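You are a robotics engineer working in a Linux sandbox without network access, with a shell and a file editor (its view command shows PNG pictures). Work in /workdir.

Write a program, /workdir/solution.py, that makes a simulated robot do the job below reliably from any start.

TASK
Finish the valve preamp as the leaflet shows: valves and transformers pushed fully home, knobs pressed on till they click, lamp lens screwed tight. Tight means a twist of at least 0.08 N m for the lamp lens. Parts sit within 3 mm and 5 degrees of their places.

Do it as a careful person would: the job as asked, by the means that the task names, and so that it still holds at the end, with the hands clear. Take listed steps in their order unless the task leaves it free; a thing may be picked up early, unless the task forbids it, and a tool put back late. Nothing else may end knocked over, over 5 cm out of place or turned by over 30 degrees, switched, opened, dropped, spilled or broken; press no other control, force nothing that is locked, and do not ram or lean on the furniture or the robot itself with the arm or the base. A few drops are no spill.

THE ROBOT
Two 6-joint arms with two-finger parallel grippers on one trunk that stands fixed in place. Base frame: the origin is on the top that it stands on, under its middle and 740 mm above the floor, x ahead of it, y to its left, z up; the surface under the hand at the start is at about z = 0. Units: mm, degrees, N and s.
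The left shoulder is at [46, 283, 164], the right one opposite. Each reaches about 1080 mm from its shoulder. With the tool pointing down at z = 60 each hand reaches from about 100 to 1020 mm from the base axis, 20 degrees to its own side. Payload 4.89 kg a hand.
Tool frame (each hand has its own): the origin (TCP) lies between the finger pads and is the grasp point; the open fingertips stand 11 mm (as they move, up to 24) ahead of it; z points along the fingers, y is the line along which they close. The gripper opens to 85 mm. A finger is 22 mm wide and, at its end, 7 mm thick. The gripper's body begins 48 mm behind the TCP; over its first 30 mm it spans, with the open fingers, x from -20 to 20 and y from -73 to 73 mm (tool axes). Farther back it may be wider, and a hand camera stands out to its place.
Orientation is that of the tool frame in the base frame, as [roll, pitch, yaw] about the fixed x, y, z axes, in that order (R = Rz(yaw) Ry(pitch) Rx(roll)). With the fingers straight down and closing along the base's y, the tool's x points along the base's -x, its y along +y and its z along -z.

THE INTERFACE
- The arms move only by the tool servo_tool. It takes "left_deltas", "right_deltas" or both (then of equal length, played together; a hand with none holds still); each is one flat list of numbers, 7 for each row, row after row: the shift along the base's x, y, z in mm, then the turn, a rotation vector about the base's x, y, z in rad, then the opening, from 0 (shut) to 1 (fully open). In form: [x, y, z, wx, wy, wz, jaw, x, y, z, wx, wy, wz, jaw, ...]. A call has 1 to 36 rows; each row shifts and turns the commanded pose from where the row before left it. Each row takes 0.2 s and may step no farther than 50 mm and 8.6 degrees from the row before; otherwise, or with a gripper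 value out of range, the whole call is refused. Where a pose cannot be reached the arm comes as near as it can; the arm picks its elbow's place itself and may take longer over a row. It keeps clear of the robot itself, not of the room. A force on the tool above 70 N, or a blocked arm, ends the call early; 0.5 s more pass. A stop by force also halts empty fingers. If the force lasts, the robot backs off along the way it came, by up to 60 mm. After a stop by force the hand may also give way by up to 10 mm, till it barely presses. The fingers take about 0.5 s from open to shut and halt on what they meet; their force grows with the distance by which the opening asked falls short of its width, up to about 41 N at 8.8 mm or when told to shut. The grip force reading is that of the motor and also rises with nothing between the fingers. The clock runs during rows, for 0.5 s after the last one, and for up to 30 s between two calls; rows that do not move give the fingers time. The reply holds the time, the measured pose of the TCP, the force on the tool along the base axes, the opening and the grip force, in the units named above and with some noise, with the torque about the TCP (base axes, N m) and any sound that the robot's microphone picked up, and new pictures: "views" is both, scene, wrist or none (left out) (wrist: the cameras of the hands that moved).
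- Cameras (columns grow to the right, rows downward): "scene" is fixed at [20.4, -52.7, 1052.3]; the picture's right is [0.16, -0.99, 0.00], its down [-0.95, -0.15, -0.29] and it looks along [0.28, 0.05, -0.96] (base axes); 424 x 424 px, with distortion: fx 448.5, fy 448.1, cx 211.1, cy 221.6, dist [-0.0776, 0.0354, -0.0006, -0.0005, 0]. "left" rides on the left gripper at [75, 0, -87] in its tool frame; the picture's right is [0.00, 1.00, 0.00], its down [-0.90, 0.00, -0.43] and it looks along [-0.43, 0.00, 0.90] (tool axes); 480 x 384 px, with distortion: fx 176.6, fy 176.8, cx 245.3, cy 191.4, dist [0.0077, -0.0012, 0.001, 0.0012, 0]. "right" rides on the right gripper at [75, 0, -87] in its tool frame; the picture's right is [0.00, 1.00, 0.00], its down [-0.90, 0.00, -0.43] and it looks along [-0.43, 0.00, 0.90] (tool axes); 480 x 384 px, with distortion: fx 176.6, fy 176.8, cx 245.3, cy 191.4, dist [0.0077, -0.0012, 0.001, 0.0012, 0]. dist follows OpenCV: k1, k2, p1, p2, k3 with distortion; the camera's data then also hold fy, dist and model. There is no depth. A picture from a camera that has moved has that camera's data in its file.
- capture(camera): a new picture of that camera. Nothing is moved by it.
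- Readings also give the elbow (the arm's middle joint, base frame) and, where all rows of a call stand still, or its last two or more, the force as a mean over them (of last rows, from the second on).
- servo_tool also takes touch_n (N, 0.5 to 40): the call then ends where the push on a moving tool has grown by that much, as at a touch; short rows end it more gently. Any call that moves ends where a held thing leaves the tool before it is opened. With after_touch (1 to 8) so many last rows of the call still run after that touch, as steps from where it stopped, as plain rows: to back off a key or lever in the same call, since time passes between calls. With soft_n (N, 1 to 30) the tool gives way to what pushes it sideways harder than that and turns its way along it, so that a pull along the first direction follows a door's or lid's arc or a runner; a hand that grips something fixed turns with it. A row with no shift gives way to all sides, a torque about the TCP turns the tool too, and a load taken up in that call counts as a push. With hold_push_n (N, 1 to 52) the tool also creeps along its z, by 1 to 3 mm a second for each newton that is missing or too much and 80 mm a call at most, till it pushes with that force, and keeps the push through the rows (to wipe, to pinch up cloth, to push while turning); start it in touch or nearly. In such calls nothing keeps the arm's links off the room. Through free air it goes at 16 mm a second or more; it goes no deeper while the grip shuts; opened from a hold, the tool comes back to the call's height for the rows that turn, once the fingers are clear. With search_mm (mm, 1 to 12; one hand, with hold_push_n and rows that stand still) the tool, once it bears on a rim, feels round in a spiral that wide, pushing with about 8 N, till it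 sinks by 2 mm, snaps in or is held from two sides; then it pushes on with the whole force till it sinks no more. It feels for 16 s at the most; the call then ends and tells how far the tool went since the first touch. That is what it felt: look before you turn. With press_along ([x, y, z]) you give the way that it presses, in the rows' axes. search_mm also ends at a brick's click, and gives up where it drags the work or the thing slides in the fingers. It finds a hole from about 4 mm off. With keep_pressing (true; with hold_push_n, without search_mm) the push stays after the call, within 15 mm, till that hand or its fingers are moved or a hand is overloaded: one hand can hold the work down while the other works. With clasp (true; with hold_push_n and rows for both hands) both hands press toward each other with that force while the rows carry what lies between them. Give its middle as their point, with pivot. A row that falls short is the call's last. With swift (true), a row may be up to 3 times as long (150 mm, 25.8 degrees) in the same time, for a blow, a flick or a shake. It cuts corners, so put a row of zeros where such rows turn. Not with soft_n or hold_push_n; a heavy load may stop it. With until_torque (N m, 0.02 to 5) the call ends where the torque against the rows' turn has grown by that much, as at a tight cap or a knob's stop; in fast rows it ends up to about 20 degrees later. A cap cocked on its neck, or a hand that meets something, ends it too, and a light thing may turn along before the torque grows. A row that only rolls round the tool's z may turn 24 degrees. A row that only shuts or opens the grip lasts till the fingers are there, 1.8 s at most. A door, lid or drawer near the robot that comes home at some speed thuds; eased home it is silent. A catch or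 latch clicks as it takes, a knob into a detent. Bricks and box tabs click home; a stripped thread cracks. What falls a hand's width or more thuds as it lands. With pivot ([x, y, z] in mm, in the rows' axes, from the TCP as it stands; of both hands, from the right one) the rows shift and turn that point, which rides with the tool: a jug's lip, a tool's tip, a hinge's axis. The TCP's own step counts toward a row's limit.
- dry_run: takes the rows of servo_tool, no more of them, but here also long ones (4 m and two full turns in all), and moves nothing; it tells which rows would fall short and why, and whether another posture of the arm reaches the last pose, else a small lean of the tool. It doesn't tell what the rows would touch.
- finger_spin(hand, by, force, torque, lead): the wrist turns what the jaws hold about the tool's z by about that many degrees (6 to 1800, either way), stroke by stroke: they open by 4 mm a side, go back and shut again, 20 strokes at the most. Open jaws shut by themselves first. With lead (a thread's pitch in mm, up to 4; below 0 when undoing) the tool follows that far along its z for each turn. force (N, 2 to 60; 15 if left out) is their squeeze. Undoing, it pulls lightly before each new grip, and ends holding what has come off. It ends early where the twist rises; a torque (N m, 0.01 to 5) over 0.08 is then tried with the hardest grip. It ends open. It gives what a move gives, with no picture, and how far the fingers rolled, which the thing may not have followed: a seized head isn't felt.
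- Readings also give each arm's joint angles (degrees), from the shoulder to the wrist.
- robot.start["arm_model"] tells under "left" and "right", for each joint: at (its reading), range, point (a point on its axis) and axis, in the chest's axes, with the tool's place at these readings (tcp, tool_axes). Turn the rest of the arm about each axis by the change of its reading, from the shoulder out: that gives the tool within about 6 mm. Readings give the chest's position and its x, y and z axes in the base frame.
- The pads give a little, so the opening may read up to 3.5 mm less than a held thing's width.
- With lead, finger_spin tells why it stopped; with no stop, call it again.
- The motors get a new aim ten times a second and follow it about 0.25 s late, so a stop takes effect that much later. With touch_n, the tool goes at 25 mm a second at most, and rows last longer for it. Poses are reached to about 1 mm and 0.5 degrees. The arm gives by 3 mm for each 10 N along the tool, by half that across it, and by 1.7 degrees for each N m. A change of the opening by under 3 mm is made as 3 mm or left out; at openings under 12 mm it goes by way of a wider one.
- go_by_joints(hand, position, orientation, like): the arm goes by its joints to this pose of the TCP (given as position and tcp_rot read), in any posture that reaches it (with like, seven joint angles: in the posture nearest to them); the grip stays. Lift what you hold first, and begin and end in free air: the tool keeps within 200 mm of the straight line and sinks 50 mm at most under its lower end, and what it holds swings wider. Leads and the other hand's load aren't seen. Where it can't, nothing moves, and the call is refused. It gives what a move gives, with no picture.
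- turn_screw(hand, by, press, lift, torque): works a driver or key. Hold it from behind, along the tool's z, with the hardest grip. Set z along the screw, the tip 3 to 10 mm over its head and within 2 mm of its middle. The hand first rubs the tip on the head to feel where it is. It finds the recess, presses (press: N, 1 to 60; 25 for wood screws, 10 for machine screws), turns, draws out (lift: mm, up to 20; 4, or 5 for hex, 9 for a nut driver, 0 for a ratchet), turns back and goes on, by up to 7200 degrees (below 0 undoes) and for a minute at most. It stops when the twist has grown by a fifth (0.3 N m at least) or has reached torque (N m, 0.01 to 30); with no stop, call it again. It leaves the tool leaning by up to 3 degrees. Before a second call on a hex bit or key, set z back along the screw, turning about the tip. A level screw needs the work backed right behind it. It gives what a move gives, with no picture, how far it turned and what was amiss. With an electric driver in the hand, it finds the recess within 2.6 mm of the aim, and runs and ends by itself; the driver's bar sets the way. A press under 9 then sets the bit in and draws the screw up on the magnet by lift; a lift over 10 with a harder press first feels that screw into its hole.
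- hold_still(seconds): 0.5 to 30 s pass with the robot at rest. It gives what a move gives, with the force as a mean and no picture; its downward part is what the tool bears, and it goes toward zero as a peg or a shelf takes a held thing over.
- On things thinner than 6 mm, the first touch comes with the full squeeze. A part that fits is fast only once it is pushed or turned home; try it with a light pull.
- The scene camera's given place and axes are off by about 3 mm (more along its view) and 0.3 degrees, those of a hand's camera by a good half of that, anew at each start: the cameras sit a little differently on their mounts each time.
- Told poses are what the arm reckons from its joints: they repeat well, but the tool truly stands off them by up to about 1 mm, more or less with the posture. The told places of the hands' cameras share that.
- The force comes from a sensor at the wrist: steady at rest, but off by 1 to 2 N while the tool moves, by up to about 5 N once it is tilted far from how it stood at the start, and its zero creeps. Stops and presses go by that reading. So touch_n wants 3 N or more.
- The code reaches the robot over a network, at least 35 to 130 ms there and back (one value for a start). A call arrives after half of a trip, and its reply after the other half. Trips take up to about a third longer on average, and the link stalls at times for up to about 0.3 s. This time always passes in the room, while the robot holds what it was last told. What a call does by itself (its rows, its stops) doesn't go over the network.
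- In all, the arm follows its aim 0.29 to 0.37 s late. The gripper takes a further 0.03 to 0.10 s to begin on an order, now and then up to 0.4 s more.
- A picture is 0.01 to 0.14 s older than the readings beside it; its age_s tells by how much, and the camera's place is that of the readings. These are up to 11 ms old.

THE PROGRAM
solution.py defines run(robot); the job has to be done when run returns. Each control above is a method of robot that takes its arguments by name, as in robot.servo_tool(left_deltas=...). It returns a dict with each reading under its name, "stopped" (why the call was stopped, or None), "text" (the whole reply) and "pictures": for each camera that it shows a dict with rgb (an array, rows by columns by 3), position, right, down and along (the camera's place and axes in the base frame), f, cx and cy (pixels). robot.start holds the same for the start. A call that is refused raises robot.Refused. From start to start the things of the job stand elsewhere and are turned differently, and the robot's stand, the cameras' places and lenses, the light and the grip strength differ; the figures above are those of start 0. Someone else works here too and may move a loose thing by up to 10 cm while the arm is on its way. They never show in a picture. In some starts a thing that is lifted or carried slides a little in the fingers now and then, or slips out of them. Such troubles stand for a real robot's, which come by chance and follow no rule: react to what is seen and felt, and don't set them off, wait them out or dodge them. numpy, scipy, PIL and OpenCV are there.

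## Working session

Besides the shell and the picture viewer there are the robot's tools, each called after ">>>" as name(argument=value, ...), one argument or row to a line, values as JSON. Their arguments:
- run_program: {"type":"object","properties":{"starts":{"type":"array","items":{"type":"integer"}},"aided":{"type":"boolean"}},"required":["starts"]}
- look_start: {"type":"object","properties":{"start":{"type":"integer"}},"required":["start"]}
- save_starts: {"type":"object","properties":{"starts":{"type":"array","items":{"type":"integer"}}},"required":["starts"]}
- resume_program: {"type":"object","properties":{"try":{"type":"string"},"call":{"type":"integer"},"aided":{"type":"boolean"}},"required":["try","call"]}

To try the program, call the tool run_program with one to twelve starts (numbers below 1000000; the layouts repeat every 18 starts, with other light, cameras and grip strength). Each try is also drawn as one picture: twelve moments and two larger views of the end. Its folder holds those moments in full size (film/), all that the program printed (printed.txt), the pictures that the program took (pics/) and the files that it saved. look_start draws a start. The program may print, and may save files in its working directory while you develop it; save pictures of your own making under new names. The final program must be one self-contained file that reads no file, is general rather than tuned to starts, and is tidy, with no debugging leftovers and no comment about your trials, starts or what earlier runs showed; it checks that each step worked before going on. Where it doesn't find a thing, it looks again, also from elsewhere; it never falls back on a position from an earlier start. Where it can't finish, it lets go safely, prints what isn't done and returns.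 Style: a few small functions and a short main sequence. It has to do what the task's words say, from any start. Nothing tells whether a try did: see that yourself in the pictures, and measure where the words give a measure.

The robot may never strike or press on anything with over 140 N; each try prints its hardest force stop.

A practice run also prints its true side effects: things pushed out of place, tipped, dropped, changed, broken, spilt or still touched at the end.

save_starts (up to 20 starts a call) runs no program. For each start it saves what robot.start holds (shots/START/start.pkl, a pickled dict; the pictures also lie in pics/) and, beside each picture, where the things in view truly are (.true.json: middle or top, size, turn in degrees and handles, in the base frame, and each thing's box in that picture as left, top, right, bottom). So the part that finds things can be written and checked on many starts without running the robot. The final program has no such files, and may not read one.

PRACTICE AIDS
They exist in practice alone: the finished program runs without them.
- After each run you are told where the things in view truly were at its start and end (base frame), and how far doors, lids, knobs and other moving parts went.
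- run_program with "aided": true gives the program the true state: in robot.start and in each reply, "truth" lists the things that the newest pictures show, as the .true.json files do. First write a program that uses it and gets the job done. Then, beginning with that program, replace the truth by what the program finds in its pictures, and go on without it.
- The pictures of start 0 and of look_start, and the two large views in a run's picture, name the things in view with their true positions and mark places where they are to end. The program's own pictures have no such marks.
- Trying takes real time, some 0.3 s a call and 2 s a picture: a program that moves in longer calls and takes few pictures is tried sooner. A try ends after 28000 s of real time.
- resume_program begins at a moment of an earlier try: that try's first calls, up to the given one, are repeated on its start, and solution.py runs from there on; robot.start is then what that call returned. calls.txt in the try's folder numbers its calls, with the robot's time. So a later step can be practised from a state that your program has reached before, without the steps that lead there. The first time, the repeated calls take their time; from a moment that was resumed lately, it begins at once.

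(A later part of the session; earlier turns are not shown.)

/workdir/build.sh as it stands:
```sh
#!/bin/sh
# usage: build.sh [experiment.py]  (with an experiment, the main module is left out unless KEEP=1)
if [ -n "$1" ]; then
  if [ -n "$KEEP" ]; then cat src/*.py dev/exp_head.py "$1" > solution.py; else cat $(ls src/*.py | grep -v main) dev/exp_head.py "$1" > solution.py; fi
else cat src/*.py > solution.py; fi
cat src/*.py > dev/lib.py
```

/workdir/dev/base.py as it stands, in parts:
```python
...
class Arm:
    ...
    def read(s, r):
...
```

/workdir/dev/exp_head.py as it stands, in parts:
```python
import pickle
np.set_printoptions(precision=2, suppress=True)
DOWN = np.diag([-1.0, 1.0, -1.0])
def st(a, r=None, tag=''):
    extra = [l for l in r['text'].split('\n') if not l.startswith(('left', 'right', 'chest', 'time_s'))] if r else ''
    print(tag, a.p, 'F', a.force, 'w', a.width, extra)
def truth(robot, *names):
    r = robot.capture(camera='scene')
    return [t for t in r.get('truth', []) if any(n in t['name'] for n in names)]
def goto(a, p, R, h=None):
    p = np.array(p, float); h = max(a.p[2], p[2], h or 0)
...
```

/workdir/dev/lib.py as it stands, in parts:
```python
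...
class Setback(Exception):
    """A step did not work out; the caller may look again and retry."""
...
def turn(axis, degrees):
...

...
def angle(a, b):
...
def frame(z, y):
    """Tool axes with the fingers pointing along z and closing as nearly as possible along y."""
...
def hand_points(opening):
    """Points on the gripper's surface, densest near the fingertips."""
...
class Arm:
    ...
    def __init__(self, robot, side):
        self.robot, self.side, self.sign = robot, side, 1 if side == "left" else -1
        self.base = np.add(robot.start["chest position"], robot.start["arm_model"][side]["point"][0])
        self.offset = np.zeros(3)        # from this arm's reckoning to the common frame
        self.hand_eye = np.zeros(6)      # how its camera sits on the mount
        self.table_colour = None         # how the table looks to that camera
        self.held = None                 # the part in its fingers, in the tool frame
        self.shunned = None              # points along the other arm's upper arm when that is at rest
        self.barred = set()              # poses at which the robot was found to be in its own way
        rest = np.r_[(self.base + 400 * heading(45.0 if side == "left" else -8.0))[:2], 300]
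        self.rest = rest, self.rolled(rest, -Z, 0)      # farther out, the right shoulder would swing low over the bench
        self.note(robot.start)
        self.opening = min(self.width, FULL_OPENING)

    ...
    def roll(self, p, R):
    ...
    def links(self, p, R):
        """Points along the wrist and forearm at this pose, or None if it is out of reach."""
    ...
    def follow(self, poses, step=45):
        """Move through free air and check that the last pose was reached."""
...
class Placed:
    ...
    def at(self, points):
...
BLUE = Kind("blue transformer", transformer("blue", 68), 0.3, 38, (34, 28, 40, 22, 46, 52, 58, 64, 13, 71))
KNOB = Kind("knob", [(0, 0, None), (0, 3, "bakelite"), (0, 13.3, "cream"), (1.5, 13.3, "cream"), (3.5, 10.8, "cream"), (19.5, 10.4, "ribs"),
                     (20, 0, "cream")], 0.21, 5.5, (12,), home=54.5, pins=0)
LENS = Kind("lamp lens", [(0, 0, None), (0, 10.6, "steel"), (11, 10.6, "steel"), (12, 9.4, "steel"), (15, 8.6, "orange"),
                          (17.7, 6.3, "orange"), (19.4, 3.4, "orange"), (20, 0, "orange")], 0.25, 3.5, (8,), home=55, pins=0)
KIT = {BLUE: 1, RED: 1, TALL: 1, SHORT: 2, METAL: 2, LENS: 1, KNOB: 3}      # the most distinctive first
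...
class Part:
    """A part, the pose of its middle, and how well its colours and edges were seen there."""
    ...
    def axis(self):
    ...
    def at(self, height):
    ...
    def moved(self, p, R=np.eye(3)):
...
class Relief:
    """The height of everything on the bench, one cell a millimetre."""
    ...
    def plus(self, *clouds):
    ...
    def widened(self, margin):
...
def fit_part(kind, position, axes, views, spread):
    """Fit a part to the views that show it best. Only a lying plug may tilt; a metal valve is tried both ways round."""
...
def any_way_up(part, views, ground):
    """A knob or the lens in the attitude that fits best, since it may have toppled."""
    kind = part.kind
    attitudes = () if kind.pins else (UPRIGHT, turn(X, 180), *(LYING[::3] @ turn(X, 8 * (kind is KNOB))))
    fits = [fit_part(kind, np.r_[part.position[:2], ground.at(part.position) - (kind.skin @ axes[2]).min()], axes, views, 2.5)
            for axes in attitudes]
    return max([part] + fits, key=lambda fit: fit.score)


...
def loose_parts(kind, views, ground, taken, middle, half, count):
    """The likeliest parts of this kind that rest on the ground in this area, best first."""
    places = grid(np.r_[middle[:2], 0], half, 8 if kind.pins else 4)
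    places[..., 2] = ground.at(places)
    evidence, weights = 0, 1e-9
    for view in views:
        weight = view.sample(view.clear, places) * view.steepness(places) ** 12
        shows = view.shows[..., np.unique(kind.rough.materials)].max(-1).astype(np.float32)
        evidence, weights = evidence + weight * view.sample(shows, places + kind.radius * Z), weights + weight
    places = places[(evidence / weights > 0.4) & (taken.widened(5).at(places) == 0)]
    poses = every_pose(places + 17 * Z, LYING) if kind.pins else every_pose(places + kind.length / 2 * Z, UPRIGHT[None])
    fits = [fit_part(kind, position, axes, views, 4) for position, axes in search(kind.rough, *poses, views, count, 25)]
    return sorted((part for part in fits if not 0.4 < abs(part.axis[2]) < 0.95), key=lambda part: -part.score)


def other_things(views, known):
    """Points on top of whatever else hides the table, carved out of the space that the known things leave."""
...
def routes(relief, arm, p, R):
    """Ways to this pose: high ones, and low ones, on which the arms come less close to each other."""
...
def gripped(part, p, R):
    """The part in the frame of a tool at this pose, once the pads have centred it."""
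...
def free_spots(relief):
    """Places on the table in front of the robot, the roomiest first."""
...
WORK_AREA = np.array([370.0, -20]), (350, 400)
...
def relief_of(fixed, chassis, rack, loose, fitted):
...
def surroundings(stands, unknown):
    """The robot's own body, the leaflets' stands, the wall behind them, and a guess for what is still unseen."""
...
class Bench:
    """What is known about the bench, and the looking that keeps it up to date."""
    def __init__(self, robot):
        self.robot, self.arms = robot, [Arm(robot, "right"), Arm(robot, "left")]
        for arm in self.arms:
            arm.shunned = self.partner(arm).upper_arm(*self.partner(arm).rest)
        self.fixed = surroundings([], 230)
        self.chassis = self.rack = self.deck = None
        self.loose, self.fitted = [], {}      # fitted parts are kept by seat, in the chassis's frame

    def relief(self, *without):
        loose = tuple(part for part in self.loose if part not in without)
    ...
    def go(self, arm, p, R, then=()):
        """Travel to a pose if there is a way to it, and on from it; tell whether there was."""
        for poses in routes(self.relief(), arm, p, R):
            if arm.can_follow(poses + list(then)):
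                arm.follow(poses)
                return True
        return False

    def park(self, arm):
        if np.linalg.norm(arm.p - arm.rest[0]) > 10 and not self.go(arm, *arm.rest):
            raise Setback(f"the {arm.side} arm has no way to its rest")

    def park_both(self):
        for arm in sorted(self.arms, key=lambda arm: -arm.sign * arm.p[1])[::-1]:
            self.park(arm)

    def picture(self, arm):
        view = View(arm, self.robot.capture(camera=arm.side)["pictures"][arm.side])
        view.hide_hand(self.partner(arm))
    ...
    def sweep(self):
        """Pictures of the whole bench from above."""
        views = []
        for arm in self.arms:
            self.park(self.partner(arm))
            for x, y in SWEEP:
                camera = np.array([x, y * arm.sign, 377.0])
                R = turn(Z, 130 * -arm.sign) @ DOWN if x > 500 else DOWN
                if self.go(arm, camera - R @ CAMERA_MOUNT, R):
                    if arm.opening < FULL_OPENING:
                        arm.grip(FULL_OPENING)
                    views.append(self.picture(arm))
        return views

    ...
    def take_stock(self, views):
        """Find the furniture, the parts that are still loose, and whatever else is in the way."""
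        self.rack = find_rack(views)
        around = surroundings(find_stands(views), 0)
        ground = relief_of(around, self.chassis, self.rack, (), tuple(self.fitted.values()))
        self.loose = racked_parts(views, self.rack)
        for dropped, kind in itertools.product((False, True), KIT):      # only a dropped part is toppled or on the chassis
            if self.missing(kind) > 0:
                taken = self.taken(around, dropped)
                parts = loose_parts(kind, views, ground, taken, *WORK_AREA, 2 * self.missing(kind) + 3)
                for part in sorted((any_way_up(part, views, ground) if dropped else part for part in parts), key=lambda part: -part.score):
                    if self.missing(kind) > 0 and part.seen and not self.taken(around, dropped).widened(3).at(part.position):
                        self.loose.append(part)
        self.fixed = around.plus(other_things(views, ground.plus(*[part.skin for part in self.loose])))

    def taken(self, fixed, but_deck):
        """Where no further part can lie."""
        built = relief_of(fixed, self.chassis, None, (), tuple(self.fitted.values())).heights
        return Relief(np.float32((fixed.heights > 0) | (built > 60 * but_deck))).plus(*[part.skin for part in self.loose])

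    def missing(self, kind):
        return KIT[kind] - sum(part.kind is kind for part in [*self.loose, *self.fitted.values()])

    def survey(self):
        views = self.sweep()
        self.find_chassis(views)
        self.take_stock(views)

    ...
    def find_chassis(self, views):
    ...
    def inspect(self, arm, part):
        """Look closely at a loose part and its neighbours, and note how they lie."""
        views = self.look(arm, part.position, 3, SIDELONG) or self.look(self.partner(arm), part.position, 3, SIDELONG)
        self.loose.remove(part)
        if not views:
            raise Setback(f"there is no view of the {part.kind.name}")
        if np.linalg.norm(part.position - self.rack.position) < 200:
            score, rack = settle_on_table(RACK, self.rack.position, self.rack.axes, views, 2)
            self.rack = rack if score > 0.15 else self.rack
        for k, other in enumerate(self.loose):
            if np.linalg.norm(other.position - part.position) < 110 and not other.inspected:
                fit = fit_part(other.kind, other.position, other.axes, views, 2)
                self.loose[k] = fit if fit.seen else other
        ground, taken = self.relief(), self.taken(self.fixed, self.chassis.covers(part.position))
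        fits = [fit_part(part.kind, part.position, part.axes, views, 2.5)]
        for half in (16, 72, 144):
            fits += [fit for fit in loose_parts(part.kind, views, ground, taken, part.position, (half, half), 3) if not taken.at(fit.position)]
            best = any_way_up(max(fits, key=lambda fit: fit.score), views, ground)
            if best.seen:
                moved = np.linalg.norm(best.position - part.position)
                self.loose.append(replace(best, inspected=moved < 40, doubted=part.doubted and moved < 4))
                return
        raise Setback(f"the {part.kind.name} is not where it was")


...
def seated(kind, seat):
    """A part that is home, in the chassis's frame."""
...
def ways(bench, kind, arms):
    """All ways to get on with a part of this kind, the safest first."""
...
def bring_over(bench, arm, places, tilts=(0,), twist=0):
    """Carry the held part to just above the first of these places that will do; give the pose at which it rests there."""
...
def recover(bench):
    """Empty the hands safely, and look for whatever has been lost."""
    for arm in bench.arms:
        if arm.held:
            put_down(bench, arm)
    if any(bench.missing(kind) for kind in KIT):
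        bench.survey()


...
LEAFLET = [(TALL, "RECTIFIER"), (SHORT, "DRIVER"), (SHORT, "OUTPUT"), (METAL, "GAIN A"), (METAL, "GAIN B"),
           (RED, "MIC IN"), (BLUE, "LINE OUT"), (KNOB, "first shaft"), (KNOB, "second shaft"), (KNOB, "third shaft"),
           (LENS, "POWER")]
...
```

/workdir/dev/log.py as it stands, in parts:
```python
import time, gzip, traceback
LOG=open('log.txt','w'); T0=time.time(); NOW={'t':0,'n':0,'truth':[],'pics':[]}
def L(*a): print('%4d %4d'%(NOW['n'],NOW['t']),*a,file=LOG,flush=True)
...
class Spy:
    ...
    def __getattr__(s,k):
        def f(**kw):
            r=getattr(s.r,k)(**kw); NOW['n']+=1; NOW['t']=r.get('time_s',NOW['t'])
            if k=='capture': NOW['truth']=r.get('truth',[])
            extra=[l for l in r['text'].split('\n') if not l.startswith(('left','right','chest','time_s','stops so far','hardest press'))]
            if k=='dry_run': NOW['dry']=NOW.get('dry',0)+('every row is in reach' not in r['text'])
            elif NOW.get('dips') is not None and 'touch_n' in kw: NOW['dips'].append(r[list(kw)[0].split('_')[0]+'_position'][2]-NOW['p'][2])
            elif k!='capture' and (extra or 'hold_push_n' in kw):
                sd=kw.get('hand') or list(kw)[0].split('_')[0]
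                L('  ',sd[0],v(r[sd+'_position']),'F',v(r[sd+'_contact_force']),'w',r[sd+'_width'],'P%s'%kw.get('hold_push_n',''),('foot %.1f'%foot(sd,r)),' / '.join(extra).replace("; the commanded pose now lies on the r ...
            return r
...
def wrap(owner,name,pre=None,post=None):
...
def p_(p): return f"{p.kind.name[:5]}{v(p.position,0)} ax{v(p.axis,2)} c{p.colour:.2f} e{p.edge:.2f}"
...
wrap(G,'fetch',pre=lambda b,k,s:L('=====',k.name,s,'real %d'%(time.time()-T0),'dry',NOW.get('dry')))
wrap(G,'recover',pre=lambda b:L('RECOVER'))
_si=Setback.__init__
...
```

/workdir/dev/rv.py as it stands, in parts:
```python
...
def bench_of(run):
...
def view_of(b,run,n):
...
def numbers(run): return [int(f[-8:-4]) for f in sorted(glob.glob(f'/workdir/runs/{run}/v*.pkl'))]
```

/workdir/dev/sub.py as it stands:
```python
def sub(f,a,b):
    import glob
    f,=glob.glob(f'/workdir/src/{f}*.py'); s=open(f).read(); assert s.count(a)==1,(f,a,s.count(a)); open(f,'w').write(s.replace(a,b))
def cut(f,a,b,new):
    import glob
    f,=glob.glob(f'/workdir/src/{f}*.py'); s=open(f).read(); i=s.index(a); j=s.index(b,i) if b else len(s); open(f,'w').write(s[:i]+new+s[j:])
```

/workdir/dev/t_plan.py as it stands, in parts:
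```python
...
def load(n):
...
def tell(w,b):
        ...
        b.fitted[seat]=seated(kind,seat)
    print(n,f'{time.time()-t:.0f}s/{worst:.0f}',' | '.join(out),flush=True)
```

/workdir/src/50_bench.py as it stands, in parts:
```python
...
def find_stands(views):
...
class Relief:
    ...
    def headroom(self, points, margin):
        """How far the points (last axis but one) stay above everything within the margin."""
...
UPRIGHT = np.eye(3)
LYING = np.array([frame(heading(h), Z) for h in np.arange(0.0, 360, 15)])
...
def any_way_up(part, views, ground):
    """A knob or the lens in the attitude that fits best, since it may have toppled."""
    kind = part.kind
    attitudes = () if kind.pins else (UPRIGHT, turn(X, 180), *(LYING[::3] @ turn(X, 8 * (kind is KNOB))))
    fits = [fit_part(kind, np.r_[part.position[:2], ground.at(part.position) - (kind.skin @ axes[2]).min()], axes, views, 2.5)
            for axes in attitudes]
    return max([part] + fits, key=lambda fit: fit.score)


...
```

```bash
cd /workdir/dev; python - <<'E'
from sub import *
sub('40','[(0, 0, None), (0, 3, "bakelite"), (0, 13.3, "cream"), (1.5','[(0, 0, None), (0, 3, "bakelite"), (0, 13.3, "ribs"), (1.5')
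sub('50','return max([part] + fits, key=lambda fit: fit.score)','return max([part] + fits, key=lambda fit: fit.edge * fit.colour ** 0.2)')
cut('70','        for dropped, kind in itertools','        self.fixed = around.plus','''        for kind in KIT:
            if self.missing(kind) > 0:
                parts = self.candidates(kind, views, around, *WORK_AREA, 2 * self.missing(kind) + 3)
                for part in parts:
                    if self.missing(kind) > 0 and part.seen and not self.taken(kind, around).widened(3).at(part.position):
                        self.loose.append(part)
''')
cut('70','    def taken(','    def missing(','''    def ground(self, fixed):
        return relief_of(fixed, self.chassis, self.rack, (), tuple(self.fitted.values()))

    def taken(self, kind, fixed):
        """Where no further part of this kind can lie. Only one that has gone astray may be on the chassis."""
        built = relief_of(fixed, self.chassis, None, (), tuple(self.fitted.values())).heights > 60 * (kind in self.astray)
        return Relief(np.float32(built | (fixed.heights > 0))).plus(*[part.skin for part in self.loose])

    def candidates(self, kind, views, fixed, middle, half, count):
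        """The likeliest further parts of this kind in this area, best first."""
        ground, taken = self.ground(fixed), self.taken(kind, fixed)
        parts = [part for part in loose_parts(kind, views, ground, taken, middle, half, count) if not taken.at(part.position)]
        if kind in self.astray:
            parts = [any_way_up(part, views, ground) for part in parts]
        return sorted(parts, key=lambda part: -part.score)

''')
sub('70','''        ground = relief_of(around, self.chassis, self.rack, (), tuple(self.fitted.values()))
''','')
sub('70','other_things(views, ground.plus(','other_things(views, self.ground(around).plus(')
sub('70','''                parts = self.candidates(kind, views, around, *WORK_AREA, 2 * self.missing(kind) + 3)
                for part in parts:
''','''                for part in self.candidates(kind, views, around, *WORK_AREA, 2 * self.missing(kind) + 3):
''')
cut('70','        ground, taken = self.relief(), self.taken(','            if best.seen:','''        best = fit_part(part.kind, part.position, part.axes, views, 2.5)
        if part.kind in self.astray:
            best = any_way_up(best, views, self.ground(self.fixed))
        for half, count in ((16, 2), (72, 3), (144, 3)):
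            best = max([best] + self.candidates(part.kind, views, self.fixed, part.position, (half, half), count), key=lambda fit: fit.score)
''')
sub('50','''    return sorted((part for part in fits if not 0.4 < abs(part.axis[2]) < 0.95), key=lambda part: -part.score)''','''    return [part for part in fits if not 0.4 < abs(part.axis[2]) < 0.95]''')
sub('50','rest on the ground in this area, best first.','rest on the ground in this area.')
sub('70','''in the chassis's frame
''','''in the chassis's frame
        self.astray = set()                   # the kinds of which a part has been dropped or lost sight of
''')
sub('80','''    if any(bench.missing(kind) for kind in KIT):
        bench.survey()''','''    lost = {kind for kind in KIT if bench.missing(kind)}
    if lost:
        bench.astray |= lost
        bench.survey()''')
E
(cd ..; ./build.sh); cat > t_re.py <<'E'
from rv import *
import lib
# re-survey offline: run, last call of the sweep, number fitted
run,last,nf=sys.argv[1],int(sys.argv[2]),int(sys.argv[3])
b=bench_of(run); al=numbers(run); k=al.index(last); V=[view_of(b,run,m) for m in al[k-23:k+1]]
b.fitted={s:seated(kd,s) for kd,s in LEAFLET[:nf]}; b.astray={KNOB,LENS}
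b.find_chassis(V); c=Bench.candidates
def cc(s,kind,*a):
    r=c(s,kind,*a); print(kind.name,[(p.position.round().tolist(),p.axis.round(1).tolist(),round(p.colour,2),round(p.edge,2),round(p.score,2)) for p in r]); return r
Bench.candidates=cc; t=time.time(); b.take_stock(V); print(time.time()-t,[(p.kind.name,p.position.round()) for p in b.loose])
E
OMP_NUM_THREADS=1 python t_re.py 029_start4 1292 8 | sed 's/np.float64//g' > /tmp/a.txt & OMP_NUM_THREADS=1 python t_re.py 029_start0 1098 8 | sed 's/np.float64//g'  > /tmp/b.txt; wait; cat /tmp/a.txt /tmp/b.txt;  OMP_NUM_THREADS=1 python t_up.py 029_start4 | grep t98
```

```text
lamp lens [([299.0, -227.0, 10.0], [0.0, 0.0, 1.0], (0.41), (0.68), (0.47)), ([380.0, -363.0, 10.0], [0.0, -0.0, -1.0], (0.38), (0.61), (0.41)), ([314.0, 304.0, 62.0], [0.0, -0.0, -1.0], (0.29), (0.18), (0.11))]
knob [([203.0, -60.0, 10.0], [0.0, 0.0, 1.0], (0.72), (0.41), (0.36)), ([155.0, 13.0, 10.0], [0.0, 0.0, 1.0], (0.56), (0.42), (0.34)), ([249.0, 327.0, 11.0], [-1.0, -0.0, -0.1], (0.33), (0.34), (0.22)), ([490.0, -344.0, 12.0], [0.1, -1.0, -0.1], (0.21), (0.38), (0.2)), ([734.0, -138.0, 16.0], [-0.9, 0.4, -0.1], (0.4), (0.26), (0.18)), ([652.0, -143.0, 10.0], [-0.0, -1.0, -0.1], (0.31), (0.26), (0.16)), ([673.0, -275.0, 14.0], [0.1, -1.0, -0.1], (0.19), (0.24), (0.12))]
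54.534921646118164 [('lamp lens', array([ 299., -227.,   10.])), ('knob', array([203., -60.,  10.])), ('knob', array([155.,  13.,  10.]))]
lamp lens [([174.0, 73.0, 10.0], [0.0, 0.0, 1.0], (0.36), (0.66), (0.44)), ([379.0, -365.0, 10.0], [0.0, -0.0, -1.0], (0.37), (0.6), (0.4)), ([296.0, 296.0, 62.0], [0.0, 0.0, 1.0], (0.03), (0.0), (0.0))]
knob [([123.0, -2.0, 10.0], [0.0, 0.0, 1.0], (0.67), (0.4), (0.34)), ([56.0, -70.0, 10.0], [0.0, 0.0, 1.0], (0.55), (0.4), (0.31)), ([248.0, 335.0, 12.0], [-1.0, -0.0, -0.1], (0.33), (0.35), (0.23)), ([487.0, -345.0, 12.0], [0.0, -1.0, -0.1], (0.21), (0.37), (0.19)), ([710.0, -137.0, 14.0], [-0.7, 0.7, -0.1], (0.4), (0.2), (0.14))]
46.34141278266907 [('lamp lens', array([174.,  73.,  10.])), ('knob', array([123.,  -2.,  10.])), ('knob', array([ 56., -70.,  10.]))]
4 1322 knob t98 up 0.29 dn 0.17 ly 0.28 (c0.54/0.39 e0.37/0.41) | knob t0 up 0.29 dn 0.20 ly 0.21 (c0.61/0.44 e0.36/0.29) 2.5s
4 1364 knob t98 up 0.22 dn 0.19 ly 0.28 (c0.42/0.37 e0.31/0.41) [ 0.53  0.84 -0.12] [ 0.3  1.  -0.2] | knob t0 up 0.38 dn 0.21 ly 0.22 (c0.73/0.42 e0.43/0.31) 2.5s
4 1384 knob t98 up 0.18 dn 0.19 ly 0.28 (c0.28/0.31 e0.31/0.44) [ 0.53  0.84 -0.14] [-0.7 -0.2  0.1] | knob t0 up 0.26 dn 0.21 ly 0.24 (c0.45/0.51 e0.35/0.32) 2.6s
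4 1426 knob t98 up 0.22 dn 0.19 ly 0.27 (c0.41/0.36 e0.32/0.41) [ 0.53  0.84 -0.12] [ 0.6  0.9 -0.1] | knob t0 up 0.37 dn 0.21 ly 0.22 (c0.72/0.42 e0.42/0.31) 2.4s
4 1474 knob t98 up 0.20 dn 0.16 ly 0.25 (c0.31/0.31 e0.31/0.40) [ 0.51  0.85 -0.13] [-0.2 -0.6  0.1] | knob t0 up 0.24 dn 0.20 ly 0.20 (c0.49/0.49 e0.31/0.26) 2.5s
4 1513 knob t98 up 0.20 dn 0.18 ly 0.24 (c0.45/0.40 e0.27/0.35) [ 0.42  0.9  -0.13] [-0.8  0.   0.1] | knob t0 up 0.41 dn 0.22 ly 0.22 (c0.72/0.40 e0.46/0.31) 2.3s
```

```bash
cd /workdir/dev; python - <<'E'
from sub import *
sub('50','''    attitudes = () if kind.pins else (UPRIGHT, turn(X, 180), *(LYING[::3] @ turn(X, 8 * (kind is KNOB))))
''','''    attitudes = {KNOB: [UPRIGHT, turn(X, 180), *LYING[::3] @ turn(X, 8)], LENS: [UPRIGHT, *LYING[::3]]}.get(kind, [])
''')
sub('70','around = surroundings(find_stands(views), 0)','around = self.fixed if self.mapped else surroundings(find_stands(views), 0)')
sub('70','''        self.fixed = around.plus(other_things(views, self.ground(around).plus(*[part.skin for part in self.loose])))
''','''        if not self.mapped:
            self.fixed = around.plus(other_things(views, self.ground(around).plus(*[part.skin for part in self.loose])))
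            self.mapped = not self.lost()
''')
sub('70','''    def survey(self):''','''    def lost(self):
        return {kind for kind in KIT if self.missing(kind) > 0}

    def survey(self):''')
sub('70','''        self.astray = set() ''','''        self.mapped = False                   # all parts were found once, so all else is known not to belong to the job
        self.sweep_shifts = itertools.cycle([(0, 0, 0), (-35, 30, 0), (20, -45, -20)])
        self.astray = set() ''')
sub('70','''        """Pictures of the whole bench from above."""
        views = []
''','''        """Pictures of the whole bench from above, each time from other places."""
        views, shift = [], next(self.sweep_shifts)
''')
sub('70','''camera = np.array([x, y * arm.sign, 377.0])''','''camera = np.add((x, y, 377.0), shift) * (1, arm.sign, 1)''')
sub('80','''    lost = {kind for kind in KIT if bench.missing(kind)}
    if lost:
        bench.astray |= lost
        bench.survey()''','''    if bench.lost():
        bench.astray |= bench.lost()
        bench.survey()''')
E
(cd ..; ./build.sh); cat > t_top.py <<'E'
from t_plan import *
for n in (4,1):
  b=load(n); b.loose=[p for p in b.loose if not p.kind.pins]; b.fitted={s:seated(k,s) for k,s in LEAFLET[:7]}
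  for kind,ax,pos in [(KNOB,LYING[k]@turn(X,8),q) for k in (0,5,11,17) for q in ((156,12,12),(540,-100,12))]+[(KNOB,turn(X,180),(156,12,10)),(KNOB,turn(X,180),(400,-60,30)),(LENS,LYING[3],(156,12,10.6)),(LENS,LYING[14],(150,300,10.6)),(KNOB,LYING[3]@turn(X,8),b.chassis.at((-40,70,64)))]:
    part=Part(kind,np.array(pos,float),ax); b.loose=[part]; out=[]; t=time.time()
    for k in range(5):
        for a in b.arms: a.held=None; a.width=85; b.park(a)
        w=next(ways(b,kind,b.arms),None)
        if w is None: out.append('NO WAY'); break
        out.append(tell(w,b))
        if w.finisher: out.append('fin'); break
        b.loose.remove(w.part); a=w.arm; a.p,a.R=w.grasp.p+40*Z,w.grasp.R; a.width=w.grasp.width
        if w.shift is not None: b.loose.append(w.part.moved(.9*w.shift)); continue
        a.held=gripped(w.part,w.grasp.p,w.grasp.R)
        p,R=bring_over(b,a,free_spots(b.relief())[:40:4],(0,90,-90,180)); q=a.held.moved(p,R)
        if not q.standing: q=replace(q,axes=frame(q.axis,Z))
        b.loose.append(q); out.append(f'-> lean{angle(R[:,2],-Z):.0f} ax{q.axis[2]:.1f}')
    print(n,f'{time.time()-t:.0f}s',' | '.join(out),flush=True)
E
OMP_NUM_THREADS=1 python t_top.py > /tmp/a.txt 2>&1 & OMP_NUM_THREADS=1 python t_plan.py 2 5 8 10 > /tmp/b.txt 2>&1; wait; cat /tmp/a.txt /tmp/b.txt
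```

```text
Traceback (most recent call last):
  File "/workdir/dev/t_top.py", line 7, in <module>
    for a in b.arms: a.held=None; a.width=85; b.park(a)
                                              ~~~~~~^^^
  File "/workdir/dev/lib.py", line 1134, in park
    raise Setback(f"the {arm.side} arm has no way to its rest")
lib.Setback: the right arm has no way to its rest
2 17s/4 lay75 | L:DRIVER | red@215,76 r room8 lean2 carry[153.   3.] out[ -6. -10.] | sho@307,76 r room5 lean12 slide[-104.    0.] | sho@214,76 l room3 lean28 out[ -6. -10.] | L:GAIN B | MIC IN room3 | lay60 | L:MIC IN | blu@325,-165 l room3 lean27 carry[ 144. -144.] | kno@432,65 l room5 lean0 | L:first shaft | second shaft room3 | L:second shaft | L:third shaft | turn[-45, 45]
5 14s/1 lay75 | sho@75,-77 r room8 lean1 out[12.  0.] | L:DRIVER | met@312,-169 r room8 lean14 slide[-88.   1.] | met@233,-167 l room8 lean8 | MIC IN room3 | lay60 | L:MIC IN | blu@382,-165 l room3 lean25 | L:first shaft | second shaft room3 | L:second shaft | L:third shaft | turn[-45, 45]
8 16s/1 lay75 | tal@630,-188 l room5 lean14 | sho@464,24 l room8 lean25 | met@285,-223 l room8 lean7 out[-12.   0.] | red@358,26 r room5 lean25 slide[-110.    0.] | red@259,26 r room5 lean25 slide[-22.   9.] | MIC IN room3 | lay60 | red@239,34 l room3 lean12 out[ -6. -10.] | L:first shaft | turn[-45, 45]
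10 16s/1 lay75 | sho@284,-108 l room8 lean14 | met@292,-228 l room8 lean9 carry[185. 115.] | MIC IN room3 | lay75 | L:MIC IN | blu@369,24 r room8 lean25 slide[110.   2.] | blu@468,26 l room5 lean25 | L:first shaft | kno@270,12 r room8 lean0 carry[ 140. -160.] | turn[-45, 45]
```

```bash
cd /workdir/dev; cat > t_x.py <<'E'
from t_plan import *
b=load(4); b.loose=[]; b.fitted={s:seated(k,s) for k,s in LEAFLET[:7]}; a=b.arms[0]; rel=b.relief()
print(a.p,a.rest[0],a.roll(a.p,a.R))
for h in range(200,460,40):
    out=[]
    for p,R in ((np.r_[a.p[:2],h],a.R),(np.r_[a.rest[0][:2],h],a.rest[1])):
        l=a.links(p,R); pts=hand_points(round(a.width))
        out.append((l is not None and (round(rel.headroom(l,50)),round(np.linalg.norm(np.r_[l,[p-120*R[:,2]]][:,None]-a.shunned,axis=-1).min())),[round(rel.headroom(p+pts@R.T,m)) for m in (20,8)]))
    print(h,out)
print([len(r) for r in routes(rel,a,*a.rest)])
E
OMP_NUM_THREADS=1 python t_x.py
```

```text
[ 549.4 -237.6  359.7] [ 456.21 -475.67  300.  ] 5.518381660643778
200 [((330, 593), [113, 136]), ((292, 656), [39, 39])]
240 [((370, 587), [153, 176]), ((330, 653), [79, 79])]
280 [((379, 582), [193, 216]), ((353, 651), [119, 119])]
320 [((391, 580), [233, 256]), ((376, 650), [159, 159])]
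360 [((399, 580), [273, 296]), ((383, 650), [199, 199])]
400 [((399, 584), [313, 336]), ((385, 651), [239, 239])]
440 [((398, 590), [353, 376]), ((387, 653), [279, 279])]
[14, 14, 30, 30, 23, 23, 14, 14, 30, 30]
```

```bash
cd /workdir/dev; sed -i 's/for a in b.arms: a.held=None; a.width=85; b.park(a)/for a in b.arms:\n            a.held=None; a.width=35\n            try: b.park(a)\n            except Setback: out.append("NO PARK %s"%a.p.round()); a.p,a.R=a.rest/' t_top.py; OMP_NUM_THREADS=1 python t_top.py 2>&1 | tail -30
```

```text
4 1s kno@156,12 r room5 lean38 | -> lean60 ax1.0 | NO PARK [160.  -1.  71.] | kno@160,-20 r room8 lean0 | fin
4 0s NO WAY
4 1s kno@156,12 r room8 lean9 | -> lean1 ax0.0 | kno@160,-20 r room8 lean52 | -> lean38 ax1.0 | kno@160,-20 r room8 lean0 | fin
4 0s NO WAY
4 1s kno@156,12 r room8 lean9 | -> lean1 ax0.0 | kno@160,-20 r room8 lean52 | -> lean38 ax1.0 | kno@160,-20 r room8 lean0 | fin
4 0s NO WAY
4 1s kno@156,12 r room8 lean9 | -> lean1 ax0.0 | kno@160,-20 r room8 lean52 | -> lean38 ax1.0 | kno@160,-20 r room8 lean0 | fin
4 1s kno@540,-100 r room3 lean26 slide[ -0. -32.] | kno@540,-129 r room5 lean9 | -> lean1 ax0.0 | kno@160,-20 r room8 lean52 | -> lean38 ax1.0 | kno@160,-20 r room8 lean0 | fin
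4 2s kno@156,12 r room8 lean30 | -> lean60 ax0.0 | kno@160,-20 r room8 lean1 | -> lean1 ax0.0 | kno@160,-20 r room8 lean52 | -> lean38 ax1.0 | kno@160,-20 r room8 lean0 | fin
4 2s kno@400,-60 r room8 lean30 | -> lean60 ax0.0 | kno@160,-20 r room8 lean1 | -> lean1 ax0.0 | kno@160,-20 r room8 lean52 | -> lean38 ax1.0 | kno@160,-20 r room8 lean0 | fin
4 1s lam@156,12 r room8 lean1 | -> lean1 ax0.0 | lam@160,-20 l room5 lean30 | -> lean60 ax1.0 | lam@160,-20 r room8 lean0 | fin
4 1s lam@150,300 l room8 lean25 slide[-7. -4.] | lam@144,296 l room8 lean25 slide[-7. -4.] | lam@138,293 l room8 lean25 slide[-7. -4.] | lam@131,289 l room8 lean25 slide[-7. -4.] | lam@125,286 l room8 lean60 | -> lean30 ax1.0
4 1s kno@310,275 r room8 lean8 slide[-32.   0.] | kno@281,275 r room5 lean9 | -> lean1 ax0.0 | kno@160,-20 r room8 lean52 | -> lean38 ax1.0 | kno@160,-20 r room8 lean0 | fin
1 1s kno@156,12 r room8 lean38 | -> lean60 ax1.0 | kno@160,-20 r room8 lean0 | fin
1 1s kno@540,-100 r room5 lean9 | -> lean1 ax0.0 | kno@160,-20 l room8 lean30 | -> lean60 ax1.0 | kno@160,-20 r room8 lean0 | fin
1 1s kno@156,12 r room8 lean9 | -> lean1 ax0.0 | kno@160,-20 l room8 lean30 | -> lean60 ax1.0 | kno@160,-20 r room8 lean0 | fin
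1 1s kno@540,-100 r room8 lean9 | -> lean1 ax0.0 | kno@160,-20 l room8 lean30 | -> lean60 ax1.0 | kno@160,-20 r room8 lean0 | fin
1 1s kno@156,12 r room8 lean9 | -> lean1 ax0.0 | kno@160,-20 l room8 lean30 | -> lean60 ax1.0 | kno@160,-20 r room8 lean0 | fin
1 1s kno@540,-100 r room8 lean9 | -> lean1 ax0.0 | kno@160,-20 l room8 lean30 | -> lean60 ax1.0 | kno@160,-20 r room8 lean0 | fin
1 1s kno@156,12 r room8 lean9 | -> lean1 ax0.0 | kno@160,-20 l room8 lean30 | -> lean60 ax1.0 | kno@160,-20 r room8 lean0 | fin
1 1s kno@540,-100 r room8 lean9 | -> lean1 ax0.0 | kno@160,-20 l room5 lean30 | -> lean60 ax1.0 | kno@160,-20 r room8 lean0 | fin
1 2s kno@156,12 r room8 lean30 | -> lean60 ax0.0 | kno@160,-20 l room5 lean30 | -> lean60 ax1.0 | kno@160,-20 r room8 lean0 | fin
1 2s kno@400,-60 r room8 lean30 | -> lean60 ax0.0 | kno@160,-20 l room5 lean30 | -> lean60 ax1.0 | kno@160,-20 r room8 lean0 | fin
1 1s lam@156,12 l room8 lean30 | -> lean60 ax1.0 | lam@160,-20 r room8 lean0 | fin
1 1s lam@150,300 l room8 lean25 slide[-7. -4.] | lam@144,296 l room8 lean25 slide[-7. -4.] | lam@138,293 l room8 lean25 slide[-7. -4.] | lam@131,289 l room8 lean25 slide[-7. -4.] | lam@125,286 l room8 lean60 | -> lean30 ax1.0
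1 1s kno@310,375 l room8 lean8 slide[-32.   0.] | kno@281,375 l room5 lean9 | -> lean1 ax0.0 | kno@160,-20 r room8 lean30 | -> lean60 ax1.0 | kno@160,-20 r room8 lean0 | fin
```

```bash
cd /workdir/dev; python - <<'E'
from sub import *
sub('70','''                arm.follow(poses)
                return True''','''                arm.trail.append([(arm.p, arm.R)] + poses)
                arm.follow(poses)
                return True''')
cut('70','    def park(self','    def park_both','''    def park(self, arm):
        """Go to rest; where there is no direct way, first go back along the way that the arm came."""
        while np.linalg.norm(arm.p - arm.rest[0]) > 10 and not self.go(arm, *arm.rest):
            if arm.held or not arm.trail:
                raise Setback(f"the {arm.side} arm has no way to its rest")
            poses = arm.trail.pop()
            arm.follow(poses[np.argmin([np.linalg.norm(p - arm.p) for p, _ in poses])::-1])
        arm.trail = []

''')
sub('10','''        self.barred = set() ''','''        self.trail = []                  # the routes that it has taken since it was at rest
        self.barred = set() ''')
s=open('log.py').read()
s=s.replace("if k=='dry_run': NOW['dry']=NOW.get('dry',0)+('every row is in reach' not in r['text'])","""if k=='dry_run':
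                bad='every row is in reach' not in r['text']; NOW['dry']=NOW.get('dry',0)+bad
                if bad: print(NOW['n'],r['text'][:150].replace('\\n',' '),file=DRY,flush=True)""").replace("T0=time.time();","DRY=open('dry.txt','w'); T0=time.time();")
s=s.replace("wrap(G,'recover'","wrap(G,'any_way_up',post=lambda r,p,v_,g:None if p.kind.pins else L(' any way',p_(r)))\nwrap(G,'recover'")
open('log.py','w').write(s)
E
cd ..; KEEP=1 ./build.sh dev/log.py; python -c "import solution"; df -h /workdir | tail -1; du -sh runs
```

```text
/dev/vda        252G  4.5G   77G   6% /
2.5G	runs
```

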